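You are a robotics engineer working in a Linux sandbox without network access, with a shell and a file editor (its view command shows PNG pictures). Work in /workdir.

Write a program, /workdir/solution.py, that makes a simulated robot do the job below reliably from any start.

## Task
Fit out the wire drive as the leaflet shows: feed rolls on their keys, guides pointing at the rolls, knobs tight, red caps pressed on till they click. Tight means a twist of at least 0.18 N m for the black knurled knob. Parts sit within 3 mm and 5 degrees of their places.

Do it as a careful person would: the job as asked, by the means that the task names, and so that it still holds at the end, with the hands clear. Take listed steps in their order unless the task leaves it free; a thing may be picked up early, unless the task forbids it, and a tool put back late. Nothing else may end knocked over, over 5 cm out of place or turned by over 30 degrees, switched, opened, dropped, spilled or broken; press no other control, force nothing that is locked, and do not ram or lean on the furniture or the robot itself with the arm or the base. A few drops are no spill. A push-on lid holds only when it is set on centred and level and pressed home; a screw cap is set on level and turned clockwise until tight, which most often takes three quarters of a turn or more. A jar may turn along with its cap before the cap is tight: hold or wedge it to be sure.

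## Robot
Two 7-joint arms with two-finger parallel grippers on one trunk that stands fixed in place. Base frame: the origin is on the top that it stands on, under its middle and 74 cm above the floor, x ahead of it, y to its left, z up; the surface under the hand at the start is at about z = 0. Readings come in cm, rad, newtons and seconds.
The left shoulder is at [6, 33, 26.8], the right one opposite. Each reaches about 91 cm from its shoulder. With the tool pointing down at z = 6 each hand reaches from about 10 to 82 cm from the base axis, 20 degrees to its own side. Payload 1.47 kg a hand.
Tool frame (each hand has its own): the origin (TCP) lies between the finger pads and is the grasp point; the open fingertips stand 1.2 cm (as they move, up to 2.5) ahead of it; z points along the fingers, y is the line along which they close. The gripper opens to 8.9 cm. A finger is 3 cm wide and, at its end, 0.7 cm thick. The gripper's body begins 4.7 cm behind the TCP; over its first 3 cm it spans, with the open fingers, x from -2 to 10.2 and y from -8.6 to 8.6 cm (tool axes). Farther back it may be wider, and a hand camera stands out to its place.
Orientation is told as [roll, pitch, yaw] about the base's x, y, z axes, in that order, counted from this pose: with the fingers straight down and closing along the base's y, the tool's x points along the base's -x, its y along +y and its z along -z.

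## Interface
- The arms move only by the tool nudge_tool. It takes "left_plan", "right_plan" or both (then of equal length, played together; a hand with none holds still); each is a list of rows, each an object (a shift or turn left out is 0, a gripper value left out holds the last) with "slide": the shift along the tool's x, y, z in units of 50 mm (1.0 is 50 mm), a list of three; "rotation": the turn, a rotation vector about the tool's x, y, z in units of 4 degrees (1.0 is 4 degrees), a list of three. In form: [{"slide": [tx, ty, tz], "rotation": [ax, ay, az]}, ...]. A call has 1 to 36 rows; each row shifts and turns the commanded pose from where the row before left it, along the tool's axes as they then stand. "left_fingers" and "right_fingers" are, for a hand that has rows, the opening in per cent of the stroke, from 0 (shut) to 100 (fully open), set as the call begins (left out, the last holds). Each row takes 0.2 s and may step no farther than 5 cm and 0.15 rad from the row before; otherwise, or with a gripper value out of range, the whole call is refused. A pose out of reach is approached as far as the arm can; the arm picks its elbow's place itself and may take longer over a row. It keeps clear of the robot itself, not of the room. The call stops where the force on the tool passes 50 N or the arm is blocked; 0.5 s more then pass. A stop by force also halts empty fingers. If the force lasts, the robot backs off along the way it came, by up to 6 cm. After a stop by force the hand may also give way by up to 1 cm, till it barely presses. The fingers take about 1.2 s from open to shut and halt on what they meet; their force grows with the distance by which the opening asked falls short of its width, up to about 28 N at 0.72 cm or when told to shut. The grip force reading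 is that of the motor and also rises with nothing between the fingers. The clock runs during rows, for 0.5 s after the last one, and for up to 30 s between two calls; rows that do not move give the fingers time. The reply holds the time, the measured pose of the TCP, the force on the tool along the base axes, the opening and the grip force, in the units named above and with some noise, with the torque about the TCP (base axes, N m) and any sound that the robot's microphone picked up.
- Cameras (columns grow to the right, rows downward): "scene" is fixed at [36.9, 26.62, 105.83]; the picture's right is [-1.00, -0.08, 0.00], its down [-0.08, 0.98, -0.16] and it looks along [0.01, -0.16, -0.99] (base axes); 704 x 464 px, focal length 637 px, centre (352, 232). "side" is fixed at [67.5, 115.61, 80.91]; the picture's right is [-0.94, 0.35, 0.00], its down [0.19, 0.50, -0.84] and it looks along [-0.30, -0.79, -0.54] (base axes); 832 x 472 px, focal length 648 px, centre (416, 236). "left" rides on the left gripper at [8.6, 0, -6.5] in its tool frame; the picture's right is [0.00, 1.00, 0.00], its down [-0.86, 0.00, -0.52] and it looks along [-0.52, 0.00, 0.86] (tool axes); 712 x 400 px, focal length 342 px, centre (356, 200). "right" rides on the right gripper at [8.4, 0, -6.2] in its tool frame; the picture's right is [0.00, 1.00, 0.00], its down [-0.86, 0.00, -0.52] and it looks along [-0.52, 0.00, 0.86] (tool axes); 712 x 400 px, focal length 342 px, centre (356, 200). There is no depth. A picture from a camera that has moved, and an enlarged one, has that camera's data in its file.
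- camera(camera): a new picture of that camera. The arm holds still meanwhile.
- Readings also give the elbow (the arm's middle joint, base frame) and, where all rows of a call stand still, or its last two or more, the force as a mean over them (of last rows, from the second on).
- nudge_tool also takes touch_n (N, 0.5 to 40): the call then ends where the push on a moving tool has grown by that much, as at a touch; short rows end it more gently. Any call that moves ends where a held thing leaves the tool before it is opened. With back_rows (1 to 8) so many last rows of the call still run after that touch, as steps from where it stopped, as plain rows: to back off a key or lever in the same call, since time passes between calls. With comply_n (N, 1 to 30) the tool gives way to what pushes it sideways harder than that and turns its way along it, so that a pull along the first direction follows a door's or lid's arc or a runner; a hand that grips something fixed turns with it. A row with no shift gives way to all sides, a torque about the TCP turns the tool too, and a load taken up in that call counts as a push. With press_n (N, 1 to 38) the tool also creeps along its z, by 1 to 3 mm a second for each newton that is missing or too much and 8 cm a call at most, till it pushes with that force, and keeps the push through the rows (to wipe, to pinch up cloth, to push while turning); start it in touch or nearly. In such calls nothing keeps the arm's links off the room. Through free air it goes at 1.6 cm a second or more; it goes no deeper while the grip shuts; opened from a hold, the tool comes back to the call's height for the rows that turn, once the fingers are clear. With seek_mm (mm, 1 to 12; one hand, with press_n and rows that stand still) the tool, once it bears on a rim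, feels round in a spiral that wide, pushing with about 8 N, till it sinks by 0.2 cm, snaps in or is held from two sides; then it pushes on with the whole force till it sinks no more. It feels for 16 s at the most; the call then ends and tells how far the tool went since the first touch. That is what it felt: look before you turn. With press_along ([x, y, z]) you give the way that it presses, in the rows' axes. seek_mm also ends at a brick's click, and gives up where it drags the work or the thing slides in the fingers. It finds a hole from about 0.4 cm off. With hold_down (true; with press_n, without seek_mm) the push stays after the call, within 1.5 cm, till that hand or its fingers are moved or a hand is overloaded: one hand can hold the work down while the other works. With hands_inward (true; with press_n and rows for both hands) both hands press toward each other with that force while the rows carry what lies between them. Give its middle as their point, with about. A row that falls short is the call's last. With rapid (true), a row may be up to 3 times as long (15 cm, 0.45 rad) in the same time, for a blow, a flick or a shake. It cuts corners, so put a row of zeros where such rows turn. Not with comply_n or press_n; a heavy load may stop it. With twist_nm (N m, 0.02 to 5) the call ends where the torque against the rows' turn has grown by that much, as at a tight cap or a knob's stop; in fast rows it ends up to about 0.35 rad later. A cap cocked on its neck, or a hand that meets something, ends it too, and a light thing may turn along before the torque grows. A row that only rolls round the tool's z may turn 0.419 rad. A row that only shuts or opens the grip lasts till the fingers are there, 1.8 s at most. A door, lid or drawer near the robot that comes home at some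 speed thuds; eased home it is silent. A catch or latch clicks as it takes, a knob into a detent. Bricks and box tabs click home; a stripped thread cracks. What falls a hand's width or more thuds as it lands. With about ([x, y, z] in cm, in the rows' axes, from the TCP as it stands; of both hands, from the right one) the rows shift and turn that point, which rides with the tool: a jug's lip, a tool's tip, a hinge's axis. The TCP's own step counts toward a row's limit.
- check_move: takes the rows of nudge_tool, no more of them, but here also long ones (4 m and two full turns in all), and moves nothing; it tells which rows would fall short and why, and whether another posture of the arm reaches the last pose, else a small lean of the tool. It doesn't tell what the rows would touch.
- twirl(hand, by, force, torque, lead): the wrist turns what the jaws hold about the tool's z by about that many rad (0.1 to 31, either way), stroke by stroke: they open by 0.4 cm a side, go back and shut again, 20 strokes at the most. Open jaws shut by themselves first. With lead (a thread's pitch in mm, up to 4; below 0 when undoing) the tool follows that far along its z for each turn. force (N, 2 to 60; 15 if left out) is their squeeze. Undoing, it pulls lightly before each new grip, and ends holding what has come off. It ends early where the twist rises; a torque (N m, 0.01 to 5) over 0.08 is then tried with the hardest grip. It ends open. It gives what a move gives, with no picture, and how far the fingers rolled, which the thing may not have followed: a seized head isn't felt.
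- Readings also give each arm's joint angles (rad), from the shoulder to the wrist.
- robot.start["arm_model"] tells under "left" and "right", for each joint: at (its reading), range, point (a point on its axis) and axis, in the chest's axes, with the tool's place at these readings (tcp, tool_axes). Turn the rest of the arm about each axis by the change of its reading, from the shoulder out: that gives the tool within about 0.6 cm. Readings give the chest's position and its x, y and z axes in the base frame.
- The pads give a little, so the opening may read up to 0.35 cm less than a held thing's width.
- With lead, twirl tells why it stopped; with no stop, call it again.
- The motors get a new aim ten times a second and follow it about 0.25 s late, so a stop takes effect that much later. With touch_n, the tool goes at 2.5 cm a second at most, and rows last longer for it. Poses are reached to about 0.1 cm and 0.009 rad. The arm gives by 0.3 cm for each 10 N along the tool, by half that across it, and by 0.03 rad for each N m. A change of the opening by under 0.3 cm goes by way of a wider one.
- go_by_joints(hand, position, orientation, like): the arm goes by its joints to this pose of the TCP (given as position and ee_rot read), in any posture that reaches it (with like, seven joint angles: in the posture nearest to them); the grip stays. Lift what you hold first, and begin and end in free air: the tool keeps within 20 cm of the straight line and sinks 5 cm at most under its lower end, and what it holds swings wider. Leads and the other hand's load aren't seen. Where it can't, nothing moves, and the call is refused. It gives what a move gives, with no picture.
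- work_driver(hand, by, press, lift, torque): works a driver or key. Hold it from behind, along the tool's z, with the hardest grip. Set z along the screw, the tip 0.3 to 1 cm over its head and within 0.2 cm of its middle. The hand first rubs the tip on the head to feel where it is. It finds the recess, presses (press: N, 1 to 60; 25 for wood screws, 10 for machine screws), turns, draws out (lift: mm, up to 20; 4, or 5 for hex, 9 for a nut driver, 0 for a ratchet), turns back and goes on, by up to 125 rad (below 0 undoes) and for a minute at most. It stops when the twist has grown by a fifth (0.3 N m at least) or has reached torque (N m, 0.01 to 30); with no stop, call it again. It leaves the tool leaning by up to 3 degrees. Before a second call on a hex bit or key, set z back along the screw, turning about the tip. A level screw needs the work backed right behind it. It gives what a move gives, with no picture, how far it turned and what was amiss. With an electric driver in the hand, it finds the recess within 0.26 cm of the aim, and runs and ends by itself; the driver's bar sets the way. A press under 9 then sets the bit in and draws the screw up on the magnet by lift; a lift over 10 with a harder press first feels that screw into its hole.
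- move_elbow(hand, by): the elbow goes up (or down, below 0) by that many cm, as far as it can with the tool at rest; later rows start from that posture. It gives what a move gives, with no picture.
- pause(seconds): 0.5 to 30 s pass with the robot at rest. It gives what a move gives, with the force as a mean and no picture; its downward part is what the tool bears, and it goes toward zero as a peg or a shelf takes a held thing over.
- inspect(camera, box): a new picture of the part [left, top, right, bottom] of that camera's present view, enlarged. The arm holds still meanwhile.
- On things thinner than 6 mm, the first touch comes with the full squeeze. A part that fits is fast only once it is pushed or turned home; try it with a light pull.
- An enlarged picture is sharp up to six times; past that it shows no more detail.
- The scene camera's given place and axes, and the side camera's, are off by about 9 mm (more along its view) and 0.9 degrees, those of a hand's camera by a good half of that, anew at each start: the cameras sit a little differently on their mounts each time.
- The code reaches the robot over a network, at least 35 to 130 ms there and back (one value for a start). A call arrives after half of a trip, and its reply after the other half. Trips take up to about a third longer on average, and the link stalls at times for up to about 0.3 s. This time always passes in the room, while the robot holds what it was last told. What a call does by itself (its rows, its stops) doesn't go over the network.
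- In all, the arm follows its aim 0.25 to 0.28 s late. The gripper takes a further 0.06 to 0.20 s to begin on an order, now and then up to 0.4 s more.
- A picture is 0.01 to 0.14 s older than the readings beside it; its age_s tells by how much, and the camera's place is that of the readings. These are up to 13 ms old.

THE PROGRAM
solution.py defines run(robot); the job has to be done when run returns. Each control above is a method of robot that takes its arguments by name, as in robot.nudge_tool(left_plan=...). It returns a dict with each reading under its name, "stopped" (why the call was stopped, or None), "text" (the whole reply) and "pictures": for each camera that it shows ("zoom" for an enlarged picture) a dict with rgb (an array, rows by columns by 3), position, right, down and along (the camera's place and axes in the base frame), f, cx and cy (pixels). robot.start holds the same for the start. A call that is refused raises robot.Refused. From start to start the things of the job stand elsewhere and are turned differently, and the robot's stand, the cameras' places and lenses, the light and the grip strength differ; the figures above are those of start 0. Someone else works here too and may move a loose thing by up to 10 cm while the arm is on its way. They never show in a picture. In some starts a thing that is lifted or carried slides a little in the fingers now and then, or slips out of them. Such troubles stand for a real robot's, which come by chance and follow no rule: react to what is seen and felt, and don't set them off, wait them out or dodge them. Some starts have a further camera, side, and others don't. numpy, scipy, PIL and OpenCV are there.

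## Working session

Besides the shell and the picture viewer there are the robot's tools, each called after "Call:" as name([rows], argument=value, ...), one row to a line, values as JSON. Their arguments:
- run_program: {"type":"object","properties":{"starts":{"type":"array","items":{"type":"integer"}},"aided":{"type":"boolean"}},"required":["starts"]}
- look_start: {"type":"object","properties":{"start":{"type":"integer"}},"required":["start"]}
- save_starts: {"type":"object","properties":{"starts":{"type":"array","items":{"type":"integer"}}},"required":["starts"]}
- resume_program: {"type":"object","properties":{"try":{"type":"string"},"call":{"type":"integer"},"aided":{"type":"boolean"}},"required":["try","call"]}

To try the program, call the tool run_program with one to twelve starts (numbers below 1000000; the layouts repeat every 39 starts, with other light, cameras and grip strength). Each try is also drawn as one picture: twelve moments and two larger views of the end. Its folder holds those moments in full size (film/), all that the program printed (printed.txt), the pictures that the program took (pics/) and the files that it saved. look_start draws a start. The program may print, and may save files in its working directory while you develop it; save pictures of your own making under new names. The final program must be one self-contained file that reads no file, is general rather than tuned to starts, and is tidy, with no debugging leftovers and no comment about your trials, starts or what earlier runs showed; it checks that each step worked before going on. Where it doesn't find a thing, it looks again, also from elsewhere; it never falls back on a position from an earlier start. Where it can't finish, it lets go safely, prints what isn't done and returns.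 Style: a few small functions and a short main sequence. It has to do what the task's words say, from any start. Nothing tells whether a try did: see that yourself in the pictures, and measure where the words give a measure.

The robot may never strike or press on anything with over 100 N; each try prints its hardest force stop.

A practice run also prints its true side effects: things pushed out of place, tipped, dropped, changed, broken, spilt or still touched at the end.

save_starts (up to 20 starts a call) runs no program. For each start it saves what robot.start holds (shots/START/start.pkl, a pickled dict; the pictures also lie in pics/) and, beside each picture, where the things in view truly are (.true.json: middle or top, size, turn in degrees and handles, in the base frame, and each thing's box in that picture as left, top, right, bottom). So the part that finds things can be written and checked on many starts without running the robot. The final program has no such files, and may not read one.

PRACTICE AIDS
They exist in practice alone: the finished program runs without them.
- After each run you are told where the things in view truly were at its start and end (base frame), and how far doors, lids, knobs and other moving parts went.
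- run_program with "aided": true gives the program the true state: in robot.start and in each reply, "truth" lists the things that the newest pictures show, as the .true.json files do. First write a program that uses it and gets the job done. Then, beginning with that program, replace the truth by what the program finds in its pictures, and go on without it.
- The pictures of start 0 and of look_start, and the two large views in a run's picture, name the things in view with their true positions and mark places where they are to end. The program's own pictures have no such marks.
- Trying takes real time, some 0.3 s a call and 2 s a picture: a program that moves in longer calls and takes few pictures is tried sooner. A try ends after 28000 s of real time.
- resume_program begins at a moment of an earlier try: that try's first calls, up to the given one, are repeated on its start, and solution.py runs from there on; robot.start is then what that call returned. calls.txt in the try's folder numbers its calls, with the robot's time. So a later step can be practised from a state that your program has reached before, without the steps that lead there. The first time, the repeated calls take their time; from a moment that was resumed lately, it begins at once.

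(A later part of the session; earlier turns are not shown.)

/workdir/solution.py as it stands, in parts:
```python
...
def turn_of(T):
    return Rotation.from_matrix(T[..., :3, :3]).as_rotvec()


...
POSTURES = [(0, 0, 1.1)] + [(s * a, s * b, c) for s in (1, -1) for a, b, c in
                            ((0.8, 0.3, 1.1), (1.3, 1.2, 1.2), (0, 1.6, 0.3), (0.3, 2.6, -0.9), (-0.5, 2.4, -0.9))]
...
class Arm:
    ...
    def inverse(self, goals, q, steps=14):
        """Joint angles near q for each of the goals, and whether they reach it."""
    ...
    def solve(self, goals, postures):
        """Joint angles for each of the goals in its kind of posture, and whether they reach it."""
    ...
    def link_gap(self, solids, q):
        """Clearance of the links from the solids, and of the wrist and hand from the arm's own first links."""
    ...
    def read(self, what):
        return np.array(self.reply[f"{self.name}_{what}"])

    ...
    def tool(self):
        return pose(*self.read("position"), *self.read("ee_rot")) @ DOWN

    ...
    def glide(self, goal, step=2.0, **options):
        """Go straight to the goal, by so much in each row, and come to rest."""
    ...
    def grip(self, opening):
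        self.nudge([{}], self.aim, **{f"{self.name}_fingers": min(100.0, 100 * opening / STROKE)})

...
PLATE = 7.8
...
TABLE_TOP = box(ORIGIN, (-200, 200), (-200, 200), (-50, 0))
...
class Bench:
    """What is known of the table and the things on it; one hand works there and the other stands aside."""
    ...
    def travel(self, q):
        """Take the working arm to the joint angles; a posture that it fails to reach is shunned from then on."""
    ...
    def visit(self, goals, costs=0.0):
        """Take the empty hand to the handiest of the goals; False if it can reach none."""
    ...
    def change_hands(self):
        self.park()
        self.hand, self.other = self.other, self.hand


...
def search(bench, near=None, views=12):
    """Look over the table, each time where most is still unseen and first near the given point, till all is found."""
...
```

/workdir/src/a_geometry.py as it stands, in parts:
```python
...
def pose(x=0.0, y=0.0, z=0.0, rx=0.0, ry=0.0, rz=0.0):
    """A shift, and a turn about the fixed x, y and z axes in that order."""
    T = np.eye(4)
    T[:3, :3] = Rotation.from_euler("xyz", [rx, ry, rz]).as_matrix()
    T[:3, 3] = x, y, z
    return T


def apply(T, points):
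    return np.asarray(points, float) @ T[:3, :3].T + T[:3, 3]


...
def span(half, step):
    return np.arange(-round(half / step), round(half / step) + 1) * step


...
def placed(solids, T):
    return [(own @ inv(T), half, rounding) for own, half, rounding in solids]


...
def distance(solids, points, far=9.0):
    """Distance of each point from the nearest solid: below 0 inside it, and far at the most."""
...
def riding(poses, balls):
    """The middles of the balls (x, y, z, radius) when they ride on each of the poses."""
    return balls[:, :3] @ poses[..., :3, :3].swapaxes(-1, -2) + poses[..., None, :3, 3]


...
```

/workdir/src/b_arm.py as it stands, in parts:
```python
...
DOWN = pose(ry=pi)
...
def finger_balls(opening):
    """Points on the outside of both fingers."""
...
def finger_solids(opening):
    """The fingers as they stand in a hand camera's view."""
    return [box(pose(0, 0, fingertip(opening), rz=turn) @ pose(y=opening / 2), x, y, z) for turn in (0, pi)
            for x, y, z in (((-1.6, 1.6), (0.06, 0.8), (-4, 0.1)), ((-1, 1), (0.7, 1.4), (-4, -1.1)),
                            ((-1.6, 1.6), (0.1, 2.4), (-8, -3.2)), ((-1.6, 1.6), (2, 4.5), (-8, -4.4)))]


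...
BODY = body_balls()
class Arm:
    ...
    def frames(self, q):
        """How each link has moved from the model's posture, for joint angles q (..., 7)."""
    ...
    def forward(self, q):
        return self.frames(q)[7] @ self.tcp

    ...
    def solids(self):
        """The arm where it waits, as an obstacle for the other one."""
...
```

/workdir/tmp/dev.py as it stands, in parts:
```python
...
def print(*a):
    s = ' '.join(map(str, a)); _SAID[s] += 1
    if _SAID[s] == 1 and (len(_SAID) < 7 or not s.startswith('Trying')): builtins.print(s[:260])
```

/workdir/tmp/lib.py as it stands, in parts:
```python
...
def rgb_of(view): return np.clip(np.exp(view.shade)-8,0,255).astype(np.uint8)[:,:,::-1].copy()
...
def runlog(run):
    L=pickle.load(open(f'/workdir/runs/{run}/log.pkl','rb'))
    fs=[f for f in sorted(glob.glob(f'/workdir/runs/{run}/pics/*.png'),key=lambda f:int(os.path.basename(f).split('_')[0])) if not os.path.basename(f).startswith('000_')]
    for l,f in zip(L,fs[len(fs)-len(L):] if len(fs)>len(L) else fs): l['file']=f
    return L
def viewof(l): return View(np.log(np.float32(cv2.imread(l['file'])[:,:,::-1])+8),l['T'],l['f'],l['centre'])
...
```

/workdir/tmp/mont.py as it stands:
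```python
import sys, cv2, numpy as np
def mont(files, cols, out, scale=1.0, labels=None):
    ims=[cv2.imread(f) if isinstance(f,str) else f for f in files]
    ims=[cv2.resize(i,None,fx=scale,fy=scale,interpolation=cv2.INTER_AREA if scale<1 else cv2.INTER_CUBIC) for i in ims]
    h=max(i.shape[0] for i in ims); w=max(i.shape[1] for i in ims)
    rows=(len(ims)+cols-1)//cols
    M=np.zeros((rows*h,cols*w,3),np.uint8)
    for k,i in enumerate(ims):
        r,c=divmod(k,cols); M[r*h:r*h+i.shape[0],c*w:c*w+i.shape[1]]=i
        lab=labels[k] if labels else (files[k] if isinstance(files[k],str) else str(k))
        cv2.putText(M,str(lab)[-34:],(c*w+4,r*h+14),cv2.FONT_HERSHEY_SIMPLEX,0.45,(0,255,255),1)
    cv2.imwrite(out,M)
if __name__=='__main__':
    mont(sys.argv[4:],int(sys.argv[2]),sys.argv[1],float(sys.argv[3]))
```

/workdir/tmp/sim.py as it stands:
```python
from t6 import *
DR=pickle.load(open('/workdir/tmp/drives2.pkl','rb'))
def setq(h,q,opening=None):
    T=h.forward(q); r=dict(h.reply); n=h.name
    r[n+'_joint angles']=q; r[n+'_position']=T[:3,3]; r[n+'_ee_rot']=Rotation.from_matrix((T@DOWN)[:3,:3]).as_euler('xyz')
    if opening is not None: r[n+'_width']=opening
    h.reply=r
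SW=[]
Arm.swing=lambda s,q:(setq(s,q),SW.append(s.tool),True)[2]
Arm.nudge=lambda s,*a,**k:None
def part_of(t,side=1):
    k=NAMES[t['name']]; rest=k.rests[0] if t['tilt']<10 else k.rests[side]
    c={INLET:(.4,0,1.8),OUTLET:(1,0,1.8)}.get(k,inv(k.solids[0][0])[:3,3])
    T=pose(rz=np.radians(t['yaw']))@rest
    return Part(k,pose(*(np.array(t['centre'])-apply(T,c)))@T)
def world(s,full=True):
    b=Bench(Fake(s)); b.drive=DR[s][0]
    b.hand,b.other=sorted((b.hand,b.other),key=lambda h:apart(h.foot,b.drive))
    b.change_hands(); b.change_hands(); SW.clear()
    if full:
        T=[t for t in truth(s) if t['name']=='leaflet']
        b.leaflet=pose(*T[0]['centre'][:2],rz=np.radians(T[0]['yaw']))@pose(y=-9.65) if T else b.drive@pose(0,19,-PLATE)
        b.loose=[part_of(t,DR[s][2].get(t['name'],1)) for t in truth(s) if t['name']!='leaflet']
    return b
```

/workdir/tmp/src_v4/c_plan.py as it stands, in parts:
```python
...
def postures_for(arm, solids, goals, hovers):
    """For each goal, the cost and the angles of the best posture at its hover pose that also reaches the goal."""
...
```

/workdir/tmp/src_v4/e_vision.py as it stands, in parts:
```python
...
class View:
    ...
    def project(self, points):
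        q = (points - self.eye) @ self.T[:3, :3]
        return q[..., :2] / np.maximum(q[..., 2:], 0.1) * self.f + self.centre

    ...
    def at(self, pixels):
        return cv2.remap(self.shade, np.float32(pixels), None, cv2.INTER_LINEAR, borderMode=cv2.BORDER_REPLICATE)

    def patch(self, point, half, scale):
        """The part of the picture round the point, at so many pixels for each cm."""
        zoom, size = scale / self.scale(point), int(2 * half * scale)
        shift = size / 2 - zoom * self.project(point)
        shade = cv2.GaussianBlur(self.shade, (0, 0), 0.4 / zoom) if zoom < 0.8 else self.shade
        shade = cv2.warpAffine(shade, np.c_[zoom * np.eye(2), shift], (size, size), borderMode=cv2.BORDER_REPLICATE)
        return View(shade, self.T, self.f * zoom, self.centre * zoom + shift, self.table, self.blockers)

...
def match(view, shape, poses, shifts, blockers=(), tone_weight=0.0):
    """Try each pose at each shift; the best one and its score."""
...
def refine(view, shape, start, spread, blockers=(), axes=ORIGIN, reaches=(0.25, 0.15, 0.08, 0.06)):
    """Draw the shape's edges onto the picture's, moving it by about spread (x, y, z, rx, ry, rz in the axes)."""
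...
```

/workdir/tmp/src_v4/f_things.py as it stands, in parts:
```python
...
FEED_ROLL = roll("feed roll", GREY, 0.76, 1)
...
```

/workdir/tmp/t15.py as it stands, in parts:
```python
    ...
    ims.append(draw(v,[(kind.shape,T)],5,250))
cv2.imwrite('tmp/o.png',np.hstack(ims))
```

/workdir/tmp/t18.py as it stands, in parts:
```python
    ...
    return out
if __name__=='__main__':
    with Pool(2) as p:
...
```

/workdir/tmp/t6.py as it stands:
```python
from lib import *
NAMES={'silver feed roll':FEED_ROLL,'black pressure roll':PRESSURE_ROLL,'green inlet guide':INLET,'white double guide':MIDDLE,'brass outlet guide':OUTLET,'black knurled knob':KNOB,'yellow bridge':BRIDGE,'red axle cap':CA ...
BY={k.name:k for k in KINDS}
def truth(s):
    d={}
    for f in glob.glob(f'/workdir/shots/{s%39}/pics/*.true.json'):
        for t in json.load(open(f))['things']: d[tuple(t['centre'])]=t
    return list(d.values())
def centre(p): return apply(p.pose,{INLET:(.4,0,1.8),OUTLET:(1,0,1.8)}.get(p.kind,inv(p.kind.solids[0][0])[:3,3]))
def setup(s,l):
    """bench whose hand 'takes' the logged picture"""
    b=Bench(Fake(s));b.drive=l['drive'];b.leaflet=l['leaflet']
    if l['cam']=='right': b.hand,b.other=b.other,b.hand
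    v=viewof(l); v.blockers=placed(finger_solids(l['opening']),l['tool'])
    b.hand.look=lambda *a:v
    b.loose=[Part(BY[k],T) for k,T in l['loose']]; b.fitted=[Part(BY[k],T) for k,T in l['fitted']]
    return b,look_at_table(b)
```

```bash
cd /workdir; grep -h "would meet" runs/022_start64/trace.txt | sed 's/.*can.: //' | cut -c1-130 | sed 's/row [0-9]*//g; s/;.*//' | sort | uniq -c; grep -h "would meet" runs/0[12]*/trace.txt | grep -v "022_start64" | sed 's/{.touch_n.: [0-9]*}//; s/{.\(left\|right\) hand out of reach, approached as far as the arm can.: /\1/; s/row [0-9]*//g' | cut -c1-175 | awk '{$1="";$2="";$3=""; print}' | sort -u | head -30; sed -n '/^318 /,/^326 /p' runs/022_start64/trace.txt | cut -c1-200; sed -n '/^383 /,/^386 /p' runs/022_start64/trace.txt | cut -c1-200
```

```text
     24 " (: the arm would meet the robot's body
   [12.55, -41.25, 6.37] [0.003, -0.522, 2.358] [0.1, 1.1, -0.4] 3.18 right" (: the arm would meet the robot's body; short by 1.6 cm and 0.0 rad)"}
   [12.56, -41.26, 6.38] [0.003, -0.522, 2.358] [-0.6, 0.4, 0.1] 3.18 right" (: the arm would meet the robot's body; short by 0.3 cm and 0.0 rad)"}
   [12.59, -41.24, 6.46] [0.003, -0.522, 2.358] [-0.2, 0.9, 0.3] 3.21 right" (: the arm would meet the robot's body; short by 0.3 cm and 0.0 rad)"}
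   [12.62, -41.27, 6.25] [0.0, -0.52, 2.358] [-0.1, 0.5, -0.6] 3.21 right" (: the arm would meet the robot's body; short by 1.5 cm and 0.0 rad)"}
   [13.73, -41.38, 4.75] [0.0, 1.052, -0.524] [0.1, -1.1, 0.2] 3.25 right" (: the arm would meet the robot's body; short by 1.2 cm and 0.0 rad)"}
   [15.57, -39.28, 9.49] [0.101, 0.511, 0.506] [-1.0, -0.6, 0.1] 3.22 left" (: the arm would meet the robot's body; short by 0.6 cm and 0.105 rad)"}
   [15.57, -39.28, 9.49] [0.101, 0.511, 0.506] [0.1, -0.2, 0.3] 3.22 left" (: the arm would meet the robot's body; short by 0.5 cm and 0.105 rad)"}
   [15.68, -39.09, 10.26] [0.04, -0.524, -2.929] [0.3, 0.7, -0.4] 3.22 left" (: the arm would meet the robot's body; short by 1.7 cm and 0.052 rad)"}
   [15.78, -39.13, 10.3] [0.042, -0.523, -2.927] [-0.6, 0.3, 0.2] 3.22 left" (: the arm would meet the robot's body; short by 0.3 cm and 0.0 rad)"}
   [17.68, -35.54, 6.43] [0.0, 1.051, -1.047] [-0.2, -0.2, -0.4] 3.8 right" (: the arm would meet the robot's body; short by 0.5 cm and 0.0 rad)"}
   [17.71, -35.58, 5.55] [0.004, 1.047, -1.043] [-0.4, 0.2, 0.0] 3.2 right" (: the arm would meet the robot's body; short by 1.3 cm and 0.0 rad)"}
   [17.71, -35.74, 5.56] [-0.002, 1.052, -1.047] [0.6, -0.2, -0.3] 3.24 right" (: the arm would meet the robot's body; short by 1.3 cm and 0.0 rad)"}
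   [17.72, -35.63, 5.5] [-0.002, 1.049, -1.053] [0.3, 0.5, -0.2] 3.22 right" (: the arm would meet the robot's body; short by 0.3 cm and 0.0 rad)"}
   [17.72, -35.71, 5.71] [-0.007, 1.052, -1.053] [0.0, 0.2, -1.5] 3.22 right" (: the arm would meet the robot's body; short by 1.4 cm and 0.0 rad)"}
   [17.72, -35.74, 5.56] [-0.002, 1.052, -1.047] [1.0, -0.1, -1.3] 3.24 right" (: the arm would meet the robot's body; short by 0.4 cm and 0.0 rad)"}
   [17.73, -35.48, 5.48] [0.009, 1.05, -1.039] [0.3, -0.1, 0.3] 3.22 right" (: the arm would meet the robot's body; short by 1.2 cm and 0.0 rad)"}
   [17.73, -35.51, 5.45] [0.003, 1.047, -1.045] [-0.1, -0.5, 0.0] 3.2 right" (: the arm would meet the robot's body; short by 0.3 cm and 0.0 rad)"}
   [17.73, -35.61, 5.51] [0.0, 1.052, -1.045] [0.0, -0.2, -0.2] 3.18 right" (: the arm would meet the robot's body; short by 1.2 cm and 0.0 rad)"}
   [17.73, -35.61, 5.5] [0.0, 1.051, -1.047] [0.1, -0.3, 0.0] 3.18 right" (: the arm would meet the robot's body; short by 0.3 cm and 0.0 rad)"}
   [17.73, -35.63, 5.5] [-0.002, 1.049, -1.053] [0.8, -0.1, 0.7] 3.22 right" (: the arm would meet the robot's body; short by 1.1 cm and 0.0 rad)"}
   [17.73, -35.69, 5.56] [-0.002, 1.051, -1.049] [0.5, 1.1, -0.2] 3.22 right" (: the arm would meet the robot's body; short by 1.3 cm and 0.0 rad)"}
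   [17.73, -35.69, 5.63] [-0.005, 1.052, -1.052] [0.3, 0.0, 0.7] 3.22 right" (: the arm would meet the robot's body; short by 0.3 cm and 0.0 rad)"}
   [17.74, -35.53, 5.55] [0.0, 1.051, -1.049] [-0.2, 0.3, 0.9] 3.2 right" (: the arm would meet the robot's body; short by 1.2 cm and 0.0 rad)"}
   [17.75, -35.52, 5.48] [0.009, 1.05, -1.039] [0.3, 0.6, 0.6] 3.22 right" (: the arm would meet the robot's body; short by 0.3 cm and 0.0 rad)"}
   [17.75, -35.54, 5.56] [0.002, 1.049, -1.047] [-0.3, 0.3, 0.0] 3.2 right" (: the arm would meet the robot's body; short by 0.3 cm and 0.0 rad)"}
   [17.76, -35.62, 5.56] [-0.002, 1.051, -1.049] [0.0, 0.8, 0.6] 3.22 right" (: the arm would meet the robot's body; short by 0.3 cm and 0.0 rad)"}
   [17.99, -34.32, 5.18] [-0.009, 1.049, -0.794] [0.9, 0.2, -0.2] 3.18 right" (: the arm would meet the robot's body; short by 1.6 cm and 0.0 rad)"}
   [18.01, -34.24, 5.18] [-0.009, 1.049, -0.794] [-0.1, 0.0, 0.7] 3.14 right" (: the arm would meet the robot's body; short by 0.3 cm and 0.0 rad)"}
   [18.04, -34.25, 4.97] [-0.005, 1.049, -0.789] [0.6, 0.4, 0.8] 3.2 right" (: the arm would meet the robot's body; short by 0.3 cm and 0.0 rad)"}
   [18.04, -34.25, 5.09] [-0.005, 1.051, -0.789] [-1.1, 0.2, -0.2] 3.2 right" (: the arm would meet the robot's body; short by 1.6 cm and 0.0 rad)"}
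318 nudge  751.4 [24.68, -16.52, 19.04] [0.003, -0.002, -2.81] [-0.5, 0.1, 0.6] 3.24  
    # ===== 8 knob
    # plan right 11.149 [ 16.523 -33.408   2.868 180.    -60.161 120.   ] [-26.     -6.     -7.8     0.      0.    143.343]
319 nudge {'right_fingers': 35.96} 760.8 [24.69, -16.51, 19.04] [0.003, -0.002, -2.81] [0.4, 0.5, -0.2] 3.24  
320 go_by  763.3 [25.24, -27.41, 20.95] [-0.456, 0.209, -1.981] [-0.5, -0.2, -0.3] 3.24  dq 0.01 
321 go_by  765.6 [18.55, -36.96, 18.97] [-0.007, 1.05, -1.052] [0.5, -1.3, 0.9] 3.24  dq 0.01 
322 go_by  767.0 [18.54, -36.88, 6.48] [-0.002, 1.056, -1.046] [0.1, 0.7, -0.6] 3.24  dq 0.02 
323 nudge  767.9 [18.56, -36.92, 6.51] [-0.002, 1.052, -1.049] [-0.6, -0.8, 0.1] 3.24  
324 camer  pic 91
325 inspe  pic 92
    # measured 0.795 [ 15.652 -31.977   0.      0.      0.      0.   ] was [ 15.636 -31.871   0.      0.      0.      0.   ] ['true', [15.7, -32.0, 1.3], 143.0, 0]
326 nudge {'touch_n': 5} 770.6 [17.71, -35.74, 5.56] [-0.002, 1.052, -1.047] [0.6, -0.2, -0.3] 3.24  {'right hand out of reach, approached as far as the arm can': "row 2 (row 2: the arm would meet the
383 nudge {'touch_n': 15} 881.4 [18.6, -36.99, 24.89] [-0.009, 0.897, -0.452] [-1.0, -0.4, -0.3] 3.22  
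    # REFUSED go_by_joints it found no way there; nothing moved
    # halving [-1.246 -0.541  0.761  2.447  0.147  2.003  2.852] [-1.671 -0.517  0.984  2.382  0.278  2.146  2.936] [ 19.77  -36.11   26.    180.    -60.161 135.   ]
    # REFUSED go_by_joints it found no way there; nothing moved
    # halving [-1.246 -0.541  0.761  2.447  0.147  2.003  2.852] [-1.458 -0.529  0.873  2.415  0.212  2.074  2.894] [  18.991  -36.436   25.423 -179.659  -55.741  144.321]
    # REFUSED go_by_joints it found no way there; nothing moved
    # halving [-1.246 -0.541  0.761  2.447  0.147  2.003  2.852] [-1.352 -0.535  0.817  2.431  0.18   2.038  2.873] [  18.739  -36.689   25.161 -179.552  -53.626  149.154]
384 nudge {'touch_n': 15} 882.9 [18.68, -36.76, 25.21] [-0.009, 0.932, -0.543] [-0.2, 0.0, -0.5] 3.22  
    # REFUSED go_by_joints it found no way there; nothing moved
    # halving [-1.352 -0.535  0.817  2.431  0.18   2.038  2.873] [-1.458 -0.529  0.873  2.415  0.212  2.074  2.894] [  18.991  -36.436   25.423 -179.659  -55.741  144.321]
385 nudge {'touch_n': 15} 884.0 [19.01, -36.46, 25.43] [-0.004, 0.972, -0.623] [-0.1, 0.6, 0.1] 3.22  
    # REFUSED go_by_joints it found no way there; nothing moved
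    # halving [-1.458 -0.529  0.873  2.415  0.212  2.074  2.894] [-1.671 -0.517  0.984  2.382  0.278  2.146  2.936] [ 19.77  -36.11   26.    180.    -60.161 135.   ]
    # REFUSED go_by_joints it found no way there; nothing moved
    # halving [-1.458 -0.529  0.873  2.415  0.212  2.074  2.894] [-1.565 -0.523  0.928  2.399  0.245  2.11   2.915] [  19.338  -36.238   25.701 -179.804  -57.919  139.599]
386 nudge {'touch_n': 15} 885.1 [19.1, -36.39, 25.52] [-0.011, 0.981, -0.646] [-0.2, 0.8, -0.5] 3.22  {'right hand out of reach, approached as far as the arm can': "row 1 (row 1: the arm would meet th
```

```bash
cd /workdir; cat > tmp/t19.py <<'EOF'
from sim import *
b=world(25); h=b.hand
def gaps(q,op=3.2):
    fr=h.frames(q); L=[(7,np.c_[apply(h.tcp,finger_balls(op)[:,:3]),finger_balls(op)[:,3]])]+h.links
    names=['fing','body','2a','2b','3','4','5a','5b','6a','6b']
    P=[(riding(fr[l],B),B[:,3]) for l,B in L]; out=[]
    for i in (0,1,5,6,7,8,9):
        out.append((round(float((distance(h.column,P[i][0],20)-P[i][1]).min()),1),names[i]+'-col'))
        for j in (2,3):
            out.append((round(float((norm(P[i][0][:,None]-P[j][0],axis=2)-P[i][1][:,None]-P[j][1]).min()),1),names[i]+'-'+names[j]))
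    return sorted(out)[:4]
for tag,p in (('stop',[17.71,-35.74,5.56,-0.002,1.052,-1.047]),('stop',[17.99,-34.32,5.18,-0.009,1.049,-0.794]),('stop',[13.73,-41.38,4.75,0,1.052,-0.524]),('stop',[12.55,-41.25,6.37,0,-0.522,2.358]),('ok',[12.28,-41.54,2.84,0,1.049,-1.047])):
    T=(pose(*p)@DOWN)[None]; c,q=postures_for(h,b.solids(),T,T); print(tag,c,q[0],gaps(q[0]))
q=np.array([-1.5,-0.527,0.9,2.41,0.225,2.09,2.9]); print(h.forward(q)[:3,3],gaps(q))
EOF
cd tmp; python3 t19.py
```

```text
stop [1.314] [ 0.909 -0.814 -1.859  2.681 -0.377  1.38  -2.372] [(3.2, 'fing-col'), (4.3, '4-2b'), (5.6, 'body-col'), (8.1, '5a-2b')]
stop [1.245] [ 1.182 -0.772 -1.895  2.651 -0.373  1.391 -2.428] [(3.1, 'fing-col'), (4.3, '4-2b'), (5.8, 'body-col'), (8.3, '5a-2b')]
stop [0.937] [-2.458 -0.681  1.964  2.614  0.392  1.433  2.573] [(2.8, 'fing-col'), (4.3, '4-2b'), (4.6, 'body-2a'), (5.4, 'body-col')]
stop [inf] [ 0.06  -0.897 -1.097  2.92  -0.684  1.404  0.545] [(4.2, '4-2b'), (5.8, 'fing-col'), (6.0, '5a-2b'), (7.2, 'body-col')]
ok [1.029] [ 0.009  0.493 -0.913  2.626  0.367  1.348  2.807] [(1.9, 'fing-col'), (4.3, '4-2b'), (4.6, 'body-col'), (8.5, '5a-2b')]
[ 19.078 -36.27   25.513] [(-0.5, 'fing-2a'), (4.0, 'body-2a'), (4.3, '4-2b'), (4.7, 'fing-col')]
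```

```bash
cd /workdir; cat > tmp/probe.py <<'EOF'

def note(*a): pass
def run(robot):
    np.set_printoptions(precision=2, suppress=True, linewidth=170)
    b = Bench(robot); b.drive = pose(26.5, -20, PLATE, rz=-pi/2); b.leaflet = b.drive @ pose(13, 19, -PLATE)
    b.hand, b.other = b.other, b.hand
    b.change_hands(); b.change_hands(); h = b.hand
    h.grip(3.2)
    def probe(goal):
        change = inv(h.tool) @ goal; n = 16
        rows = [{"slide": (change[:3, 3] / n / 5).tolist()}] * n
        t = robot.check_move(right_plan=rows)['text']
        return t[:230].replace('\n', ' ')
    hover = pose(18.56, -36.92, 6.51, 0, 1.052, -1.049) @ DOWN
    goal = pose(16.523, -33.408, 2.868, 0, 1.052, -1.049) @ DOWN
    q, ok = h.solve(np.repeat(hover[None], len(POSTURES), 0), np.array(POSTURES))
    done = []
    for qi in q[ok]:
        if any(np.abs(qi - d).max() < 0.4 for d in done) or h.link_gap(b.solids(), qi) < 0.3: continue
        done.append(qi)
        try: b.travel(qi)
        except Failed as f: print(qi, f); continue
        print('at', h.q, h.read('elbow'), probe(goal))
        h.glide(pose(z=1.5) @ goal, 0.5)
        print('   ->', h.tool[:3, 3], h.q, h.read('elbow'))
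        h.glide(hover, 0.5)
EOF
cp solution.py tmp/solution_dev.py; cat src/[a-y]_*.py tmp/probe.py > solution.py
```

```text
(no output)
```

Call:
run_program(starts=[64], aided=true)

```text
start 64: the program ran to its end; ended at 69 s after 41 calls; force stops 0; side effects: none; picture: runs/023_start64/film.png
truly, at the start (base frame, cm): silver feed roll middle [17.9, -18.0, 0.6], turned -18.0 degrees; black pressure roll middle [38.9, -13.0, 0.6], turned -116.0 degrees; silver feed roll middle [30.9, 6.3, 0.6], turned 66.0 degrees; black pressure roll middle [26.2, -6.6, 0.6], turned -61.0 degrees; yellow bridge middle [10.2, -16.5, 0.5], turned 95.0 degrees; green inlet guide middle [36.0, -32.2, 1.8], turned -107.0 degrees; white double guide middle [39.0, -48.2, 1.8], turned 7.0 degrees; brass outlet guide middle [34.5, -44.0, 2.0], turned 0.0 degrees; black knurled knob middle [15.7, -32.0, 1.3], turned 143.0 degrees; red axle cap middle [40.7, -23.4, 0.8], turned -51.0 degrees; black knurled knob middle [16.8, -49.6, 1.3], turned 42.0 degrees; red axle cap middle [28.3, -33.9, 0.8], turned -71.0 degrees; leaflet middle [55.9, -33.5, 13.3], turned -84.0 degrees
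truly, at the end (base frame, cm): silver feed roll middle [17.9, -18.0, 0.6], turned -18.0 degrees; black pressure roll middle [38.9, -13.0, 0.6], turned -116.0 degrees; silver feed roll middle [30.9, 6.3, 0.6], turned 66.0 degrees; black pressure roll middle [26.2, -6.6, 0.6], turned -61.0 degrees; yellow bridge middle [10.2, -16.5, 0.5], turned 95.0 degrees; green inlet guide middle [36.0, -32.2, 1.8], turned -107.0 degrees; white double guide middle [39.0, -48.2, 1.8], turned 7.0 degrees; brass outlet guide middle [34.5, -44.0, 2.0], turned 0.0 degrees; black knurled knob middle [15.7, -32.0, 1.3], turned 143.0 degrees; red axle cap middle [40.7, -23.4, 0.8], turned -51.0 degrees; black knurled knob middle [16.8, -49.6, 1.3], turned 42.0 degrees; red axle cap middle [28.3, -33.9, 0.8], turned -71.0 degrees; leaflet middle [55.9, -33.5, 13.3], turned -84.0 degrees
at [-1.38  0.89  0.69  2.26  3.   -1.17  0.58] [ 14.03 -57.36  42.  ] right hand would fall short: row 9, 10, 11, 12, 13, 15, 16 (row 9: the arm would meet the robot's body; short by 0.3 cm and 0.0 rad; no clear posture reaches the last pose from here)
   -> [ 17.78 -35.41   5.62] [-1.45  0.96  0.79  2.31  2.91 -1.13  0.7 ] [ 12.83 -58.46  40.51]
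at [ 1.69 -0.95 -2.35  2.26  2.93 -1.19  0.68] [ 12.9  -58.35  40.6 ] right hand would fall short: row 9, 10, 11, 12, 13, 15, 16 (row 9: the arm would meet the robot's body; short by 0.3 cm and 0.0 rad; no clear posture reaches the last pose from here)
   -> [ 17.77 -35.52   5.66] [ 1.62 -1.03 -2.27  2.31  2.84 -1.15  0.8 ] [ 11.54 -59.62  38.94]
at [ 0.91 -0.82 -1.84  2.63 -0.35  1.42 -2.38] [ -3.74 -53.75  45.85] right hand would fall short: row 9, 10, 11, 12, 13, 15, 16 (row 9: the arm would meet the robot's body; short by 0.3 cm and 0.0 rad; no clear posture reaches the last pose from here)
   -> [ 17.7  -35.49   5.77] [ 0.89 -0.81 -1.85  2.69 -0.37  1.38 -2.37] [ -3.98 -53.27  46.1 ]
at [-0.83  0.74  0.04  2.26 -2.92 -1.19  0.07] [ 22.16 -50.22  44.81] right hand would fall short: row 9, 10, 11, 12, 13, 15, 16 (row 9: the arm would meet the robot's body; short by 0.3 cm and 0.0 rad; no clear posture reaches the last pose from here)
   -> [ 17.71 -35.5    5.76] [-0.83  0.74  0.05  2.31 -2.91 -1.13  0.06] [ 22.1  -50.16  44.62]
```

```bash
cd /workdir; cat > tmp/t19.py <<'EOF'
from sim import *
b=world(25); h=b.hand
for tag,p in (('stop',[17.71,-35.6,5.6,-0.002,1.052,-1.047]),('stop',[17.99,-34.32,5.18,-0.009,1.049,-0.794]),('stop',[13.73,-41.38,4.75,0,1.052,-0.524]),('stop',[12.55,-41.25,6.37,0,-0.522,2.358]),('stopL',[15.68,-39.09,10.26,0.04,-0.524,-2.929]),('stopL',[15.57,-39.28,9.49,0.101,0.511,0.506]),('ok',[12.28,-41.54,2.84,0,1.049,-1.047])):
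    T=(pose(*p)@DOWN)[None]; out=[]
    for B in (finger_balls(3.2),finger_balls(8.9),BODY):
        P=riding(T,B)[0]; d=distance(h.column,P,20)-B[:,3]; i=d.argmin(); out.append(f'{d[i]:.1f} at {B[i,:3].round(1)} z{P[i,2]:.1f}')
    print(tag,out, apply(inv(T[0]),[6,-33,0.6]))
print(h.foot[:3,3])
EOF
cd tmp; python3 t19.py
```

```text
stop ['3.1 at [ 1.5 -2.3  2.5] z5.7', '2.1 at [ 1.5 -5.2  1.2] z6.3', '5.5 at [ 9.2  0.  -7.3] z17.2'] [-0.322 -8.82   9.538]
stop ['3.1 at [ 1.5 -2.3  2.5] z5.3', '2.7 at [ 1.5 -5.2  1.2] z5.9', '5.8 at [ 9.2  0.  -7.3] z16.8'] [ 0.688 -7.532 10.454]
stop ['2.8 at [1.5 2.3 2.5] z4.8', '3.9 at [1.5 4.4 1.2] z5.5', '5.4 at [ 9.2  0.  -7.3] z16.4'] [ 1.794  3.388 11.511]
stop ['2.7 at [-1.5 -1.6  2.5] z5.0', '3.9 at [-1.5 -4.4  1.2] z6.1', '4.7 at [-4.  -1.5 -9.5] z16.6'] [-6.193 -1.221 10.219]
stopL ['2.8 at [-1.5 -2.3  2.5] z8.8', '1.6 at [-1.5 -5.2  1.2] z9.8', '4.2 at [-4.  -1.5 -9.5] z20.4'] [-2.247 -8.487 12.126]
stopL ['2.8 at [ 1.1  5.7 -3.6] z13.7', '0.9 at [1.5 5.2 1.2] z9.6', '3.2 at [ 9.2  0.  -7.3] z20.3'] [ 0.299  9.035 11.328]
ok ['1.9 at [ 0.5 -1.6  2.5] z2.0', '3.7 at [ 1.  -4.4  1.2] z3.1', '4.6 at [ 9.2  0.  -7.3] z14.5'] [ 3.31  -1.167 10.251]
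[  6.03 -33.01   0.  ]
```

```bash
cd /workdir; cat > tmp/probe.py <<'EOF'

import re
def note(*a): pass
def run(robot):
    np.set_printoptions(precision=1, suppress=True, linewidth=170)
    b = Bench(robot); b.drive = pose(26.5, -20, PLATE, rz=-pi/2); b.leaflet = b.drive @ pose(13, 19, -PLATE)
    b.change_hands(); b.change_hands(); h = b.hand; o = b.other
    print(h.name, o.name)
    h.grip(3.2)
    def rows_to(A, B, n):
        change = inv(A) @ B; shift, turn = change[:3, 3], turn_of(change)
        return [{"slide": Rotation.from_rotvec(-turn * i / n).apply(shift / n / 5).tolist(), "rotation": (np.degrees(turn / n) / 4).tolist()} for i in range(n)]
    for z, tilt, yaw, side in [(2.7,0,0,0),(2.7,0,90,0),(2.7,0,180,0),(2.7,30,0,0),(2.7,60,0,0),(2.7,90,0,0),(2.7,-30,180,0),(2.7,-60,180,0),(2.7,14,90,0),(10,0,0,0),(10,0,90,0),(10,60,0,0),(18,60,0,0),(2.7,60,0,9),(2.7,60,0,11),(2.7,45,0,11)]:
        start = h.foot @ pose(rz=0.6) @ pose(24, side, z, 0, np.radians(tilt), np.radians(yaw)) @ DOWN
        end = pose(*apply(pose(rz=0.6), (-21, 0, 0))) @ start
        up = pose(z=12 - z if z < 12 else 0) @ start
        if not b.visit(up[None]): print('no visit'); continue
        t = robot.check_move(**{h.name + '_plan': rows_to(h.tool, start, 1) + rows_to(start, end, 35)})['text']
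        m = re.search(r'\(row (\d+): ([^;]*); short by ([\d.]+)', t)
        if not m: print(z, tilt, yaw, t[:100]); continue
        d = (int(m[1]) - 1) * 0.6 - float(m[3]); T = pose(*apply(pose(rz=0.6), (-d, 0, 0))) @ start
        q = h.inverse(T[None], h.q, 30)[0][0]
        out = []
        for B in (finger_balls(3.2), BODY):
            P = riding(T[None], B)[0]; dd = distance(h.column[1:2], P, 20) - B[:, 3]; i = dd.argmin(); out.append(f'{dd[i]:.1f} at {B[i,:3]} z{P[i,2]:.0f}')
        print(z, tilt, yaw, side, f'r={24 - d:.1f}', m[2][-14:], out, f'{h.link_gap([TABLE_TOP], q):.1f}')
EOF
cat src/[a-y]_*.py tmp/probe.py > solution.py
```

```text
(no output)
```

Call:
run_program(starts=[64], aided=true)

```text
start 64: the program ran to its end; ended at 96 s after 65 calls; force stops 0; side effects: none; picture: runs/024_start64/film.png
truly, at the start (base frame, cm): silver feed roll middle [17.9, -18.0, 0.6], turned -18.0 degrees; black pressure roll middle [38.9, -13.0, 0.6], turned -116.0 degrees; silver feed roll middle [30.9, 6.3, 0.6], turned 66.0 degrees; black pressure roll middle [26.2, -6.6, 0.6], turned -61.0 degrees; yellow bridge middle [10.2, -16.5, 0.5], turned 95.0 degrees; green inlet guide middle [36.0, -32.2, 1.8], turned -107.0 degrees; white double guide middle [39.0, -48.2, 1.8], turned 7.0 degrees; brass outlet guide middle [34.5, -44.0, 2.0], turned 0.0 degrees; black knurled knob middle [15.7, -32.0, 1.3], turned 143.0 degrees; red axle cap middle [40.7, -23.4, 0.8], turned -51.0 degrees; black knurled knob middle [16.8, -49.6, 1.3], turned 42.0 degrees; red axle cap middle [28.3, -33.9, 0.8], turned -71.0 degrees; leaflet middle [55.9, -33.5, 13.3], turned -84.0 degrees
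truly, at the end (base frame, cm): silver feed roll middle [17.9, -18.0, 0.6], turned -18.0 degrees; black pressure roll middle [38.9, -13.0, 0.6], turned -116.0 degrees; silver feed roll middle [30.9, 6.3, 0.6], turned 66.0 degrees; black pressure roll middle [26.2, -6.6, 0.6], turned -61.0 degrees; yellow bridge middle [10.2, -16.5, 0.5], turned 95.0 degrees; green inlet guide middle [36.0, -32.2, 1.8], turned -107.0 degrees; white double guide middle [39.0, -48.2, 1.8], turned 7.0 degrees; brass outlet guide middle [34.5, -44.0, 2.0], turned 0.0 degrees; black knurled knob middle [15.7, -32.0, 1.3], turned 143.0 degrees; red axle cap middle [40.7, -23.4, 0.8], turned -51.0 degrees; black knurled knob middle [16.8, -49.6, 1.3], turned 42.0 degrees; red axle cap middle [28.3, -33.9, 0.8], turned -71.0 degrees
left right
2.7 0 0 0 r=18.2 e robot's body ['11.6 at [1.5 1.6 2.5] z0', '1.3 at [ 9.2  0.  -7.3] z10'] 2.7
2.7 0 90 0 r=18.0 e robot's body ['7.1 at [-0.4  5.7 -3.6] z6', '5.3 at [ 0.  6. -7.] z10'] 2.7
2.7 0 180 0 r=18.0 e robot's body ['11.4 at [-1.5  1.6  2.5] z0', '7.0 at [-4.   0.  -9.5] z12'] 2.7
2.7 30 0 0 r=12.4 e robot's body ['4.8 at [1.5 1.6 2.5] z1', '0.4 at [ 9.2  0.  -7.3] z14'] -1.4
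2.7 60 0 0 r=10.3 e robot's body ['2.4 at [1.5 1.6 2.5] z3', '4.3 at [ 9.2  0.  -7.3] z14'] 2.5
solution.py:330: UserWarning: Gimbal lock detected. Setting third angle to zero since it is not possible to uniquely determine all angles.
  return all(self.hop(start, end) for start, end in zip(stops, stops[1:]))
2.7 90 0 0 r=10.6 e robot's body ['3.1 at [-1.5 -1.6  2.5] z1', '10.0 at [ 0.   0.  -6.7] z3'] -1.5
2.7 -30 180 0 r=9.5 e robot's body ['1.9 at [-1.5  1.6  2.5] z1', '3.8 at [-4.   0.  -9.5] z13'] 2.7
2.7 -60 180 0 r=10.3 e robot's body ['2.4 at [-1.5  1.6  2.5] z3', '8.8 at [ 0.   0.  -6.7] z6'] 2.7
2.7 14 90 0 r=16.8 e robot's body ['5.9 at [ 1.1  5.7 -3.6] z6', '4.2 at [ 0.  6. -7.] z9'] 2.0
10 0 0 0 r=18.0 e robot's body ['11.4 at [1.5 1.6 2.5] z8', '1.1 at [ 9.2  0.  -7.3] z17'] 1.3
10 0 90 0 r=13.8  the shoulder) ['2.9 at [-0.4  5.7 -3.6] z14', '1.1 at [ 0.  6. -7.] z17'] 1.5
10 60 0 0 r=10.9 e robot's body ['3.0 at [1.5 1.6 2.5] z10', '4.9 at [ 9.2  0.  -7.3] z22'] 0.1
18 60 0 0 r=10.9 e robot's body ['3.0 at [1.5 1.6 2.5] z18', '4.9 at [ 9.2  0.  -7.3] z30'] 0.7
2.7 60 0 9 r=3.9 e robot's body ['1.4 at [ 0.9 -2.8  1.5] z3', '2.9 at [ 9.2  0.  -7.3] z14'] 1.1
2.7 60 0 every row is in reach
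2.7 45 0 11 r=5.4 e robot's body ['3.7 at [ 1.1 -4.9 -2.5] z5', '4.0 at [ 9.2  0.  -7.3] z14'] 2.2
```

```bash
cd /workdir; python3 - <<'EOF'
import glob,re
for f in sorted(glob.glob('runs/0[12]*/trace.txt')):
    L=open(f).read().split('\n')
    for i,l in enumerate(L):
        if 'left the tool' in l and not l.strip().startswith('#') or 'FAILED' in l and 'slipped' in l:
            j=max(k for k in range(i) if "_fingers': 0.0" in L[k])
            out=[]
            for x in L[j:i+1]:
                m=re.match(r"\d+ (\w+) +(\{.*?\} )?([\d.]+) \[(.*?)\] \[.*?\] \[.*?\] ([\d.]+)",x)
                if m: out.append((float(m[3]),[round(float(v)) for v in m[4].split(',')],float(m[5])))
            fo=[x for x in L[i:i+60] if '# found' in x][:1]
            print(f.split('/')[1][:11],' '.join(f'{t-out[0][0]:.1f}s{p}w{w:.1f}'.replace(' ','') for t,p,w in out[:1]+out[1:][-3:]),re.sub(' +',' ',fo[0])[8:70] if fo else '')
EOF
```

```text
020_start5 0.0s[48,-22,5]w1.4 1.4s[48,-22,7]w0.0 2.1s[48,-22,7]w0.0  brass guide [ 47.794 -21.616 0.2 0. 0. 45.624] 0.837
020_start8 0.0s[23,-23,4]w2.6 2.8s[23,-23,10]w2.6 6.4s[19,-18,12]w0.6 7.2s[19,-18,12]w0.0  knob [ 22.063 -21.051 0. 0. 0. 0. ] 0.732
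020_start9 0.0s[13,-1,3]w3.5 1.4s[13,-1,4]w3.5 2.8s[13,0,9]w2.1 3.7s[13,0,9]w0.0  pressure roll [12.603 -0.909 0. 0. 0. 0. ] 0.730
021_start8 0.0s[14,0,3]w3.6 1.4s[14,0,4]w3.6 2.9s[14,0,9]w3.6 5.1s[22,-5,12]w0.0  feed roll [15.203 2.307 0. 0. 0. 0. ] 0.952
022_start39 0.0s[42,35,3]w3.7 2.9s[42,35,9]w3.7 4.2s[42,35,19]w3.7 6.7s[34,20,17]w0.0  feed roll [39.855 27.512 0. 0. 0. 0. ] 0.688
022_start39 0.0s[43,49,3]w3.6 1.4s[43,49,4]w3.6 2.9s[43,49,9]w0.1 3.7s[43,49,9]w0.0  feed roll [42.643 48.997 0. 0. 0. 0. ] 0.933
022_start39 0.0s[44,45,3]w3.7 1.5s[44,45,4]w3.7 3.4s[44,44,9]w0.0 
022_start54 0.0s[24,-15,3]w3.7 1.4s[24,-15,4]w3.7 3.7s[24,-15,9]w0.0  feed roll [ 23.706 -15.358 0. 0. 0. 0. ] 0.851
022_start55 0.0s[9,-4,3]w3.7 4.3s[13,-5,19]w3.7 5.8s[28,-14,17]w0.0 6.6s[28,-14,17]w0.0  feed roll [21.116 -8.053 0. 0. 0. 0. ] 0.750
022_start55 0.0s[21,-8,3]w3.7 1.5s[21,-8,4]w3.7 3.5s[21,-8,9]w0.0  feed roll [21.218 -8.04 0. 0. 0. 0. ] 0.837
022_start55 0.0s[60,-30,3]w1.8 1.4s[60,-30,4]w1.8 2.8s[60,-30,9]w1.1 3.9s[59,-30,10]w0.0  cap [ 58.389 -31.168 0. 0. 0. 0. ] 0.986
022_start58 0.0s[52,-47,5]w1.4 1.4s[52,-47,6]w0.0 2.2s[53,-47,7]w0.0  brass guide [ 52.512 -46.973 0.7 -90. 0. 13.602] 0.721
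```

```bash
cd /workdir; cat > tmp/t16.py <<'EOF'
from lib import *
L=runlog('022_start39'); ims=[]
ks=[l['k'] for l in L if l['tag']=='measure' and l['point'] is not None]
print(ks)
for k in (ks[0],ks[1],ks[2],ks[6],ks[9],ks[10]):
    l=L[k]; v=viewof(l); ims.append(rgb_of(v.patch(l['point'],3,75)))
cv2.imwrite('tmp/o.png',np.vstack([np.hstack(ims[:3]),np.hstack(ims[3:])]))
EOF
python3 tmp/t16.py
```

```text
[41, 43, 47, 49, 53, 55, 59, 68, 70, 74, 76, 84, 103, 107, 124, 126, 128, 138, 140, 149, 151, 153, 205, 207, 211, 246, 248, 250, 252, 256, 258, 262]
```

View /workdir/tmp/o.png

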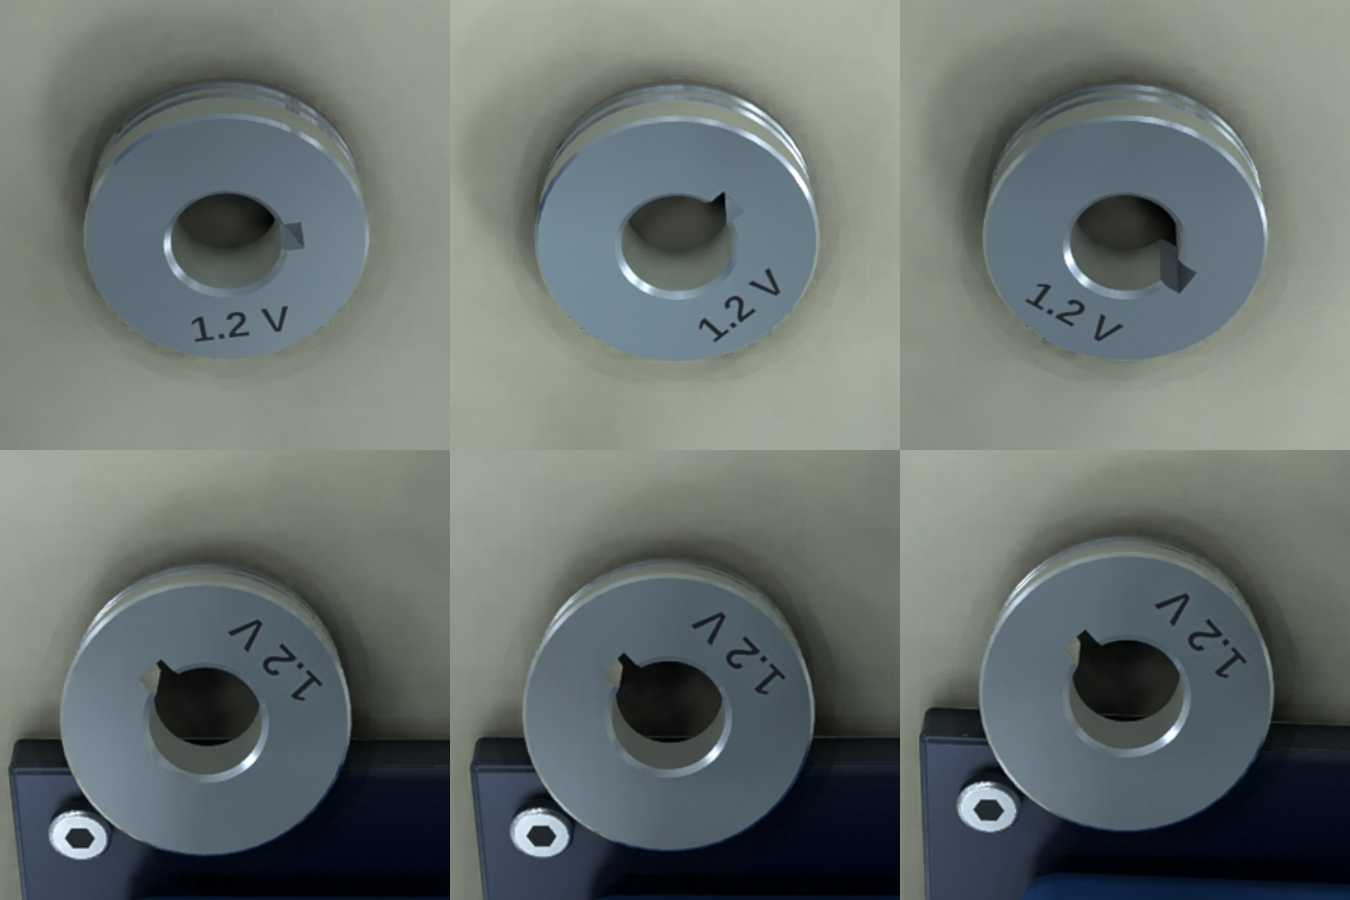

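```bash
cd /workdir; grep -h "# keys" runs/02[012]*/trace.txt | awk '{print $3,$4}' | sort | uniq -c | tr '\n' ';'; cat > tmp/t20.py <<'EOF'
from lib import *
from multiprocessing import Pool
def work(run):
    out=[]
    for l in runlog(run):
        if l['tag']!='measure' or l['point'] is None: continue
        ts=[t for t in l['truth'] or [] if t['name']=='silver feed roll' and norm(t['centre']-l['point'])<.5 and t['tilt']<3]
        if not ts: continue
        v=viewof(l); v.blockers=placed(finger_solids(l['opening']),l['tool'])
        T=refine(v,FEED_ROLL.shape,pose(*l['point'][:2]),(0.5,0.5,0,0,0,0),reaches=(0.3,0.2,0.1,0.06)).pose
        out.append((run,l['k'],v.patch(T[:3,3]+(0,0,1.2),2.2,60),T,ts[0]['yaw']))
    return out
if __name__=='__main__':
    with Pool(2) as p: R=sum(p.map(work,[os.path.basename(r) for r in sorted(glob.glob('/workdir/runs/02[012]_*'))],1),[])
    pickle.dump([(r,k,(v.shade,v.T,v.f,v.centre),T,y) for r,k,v,T,y in R],open('/workdir/tmp/rolls.pkl','wb')); print(len(R))
    ims=[]
    for r,k,v,T,y in R[::3][:48]:
        P=np.stack([*np.meshgrid(span(2,.025),-span(2,.025)),np.full((161,161),1.19)],-1)
        ims.append(np.clip(np.exp(v.at(v.project(apply(T@pose(rz=np.radians(y)),P))))-8,0,255).astype(np.uint8)[:,:,::-1])
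    while len(ims)%8: ims.append(ims[0]*0)
    cv2.imwrite('/workdir/tmp/o.png',np.vstack([np.hstack(ims[i:i+8]) for i in range(0,len(ims),8)]))
EOF
export OMP_NUM_THREADS=1; cd tmp; python3 t20.py
```

```text
      6 [269. 330.];     11 [269. 331.];      5 [269. 332.];      1 [269. 333.];      1 [270. 329.];      4 [270. 330.];      1 [270. 331.];      1 [270. 332.];      2 [270. 334.];143
```

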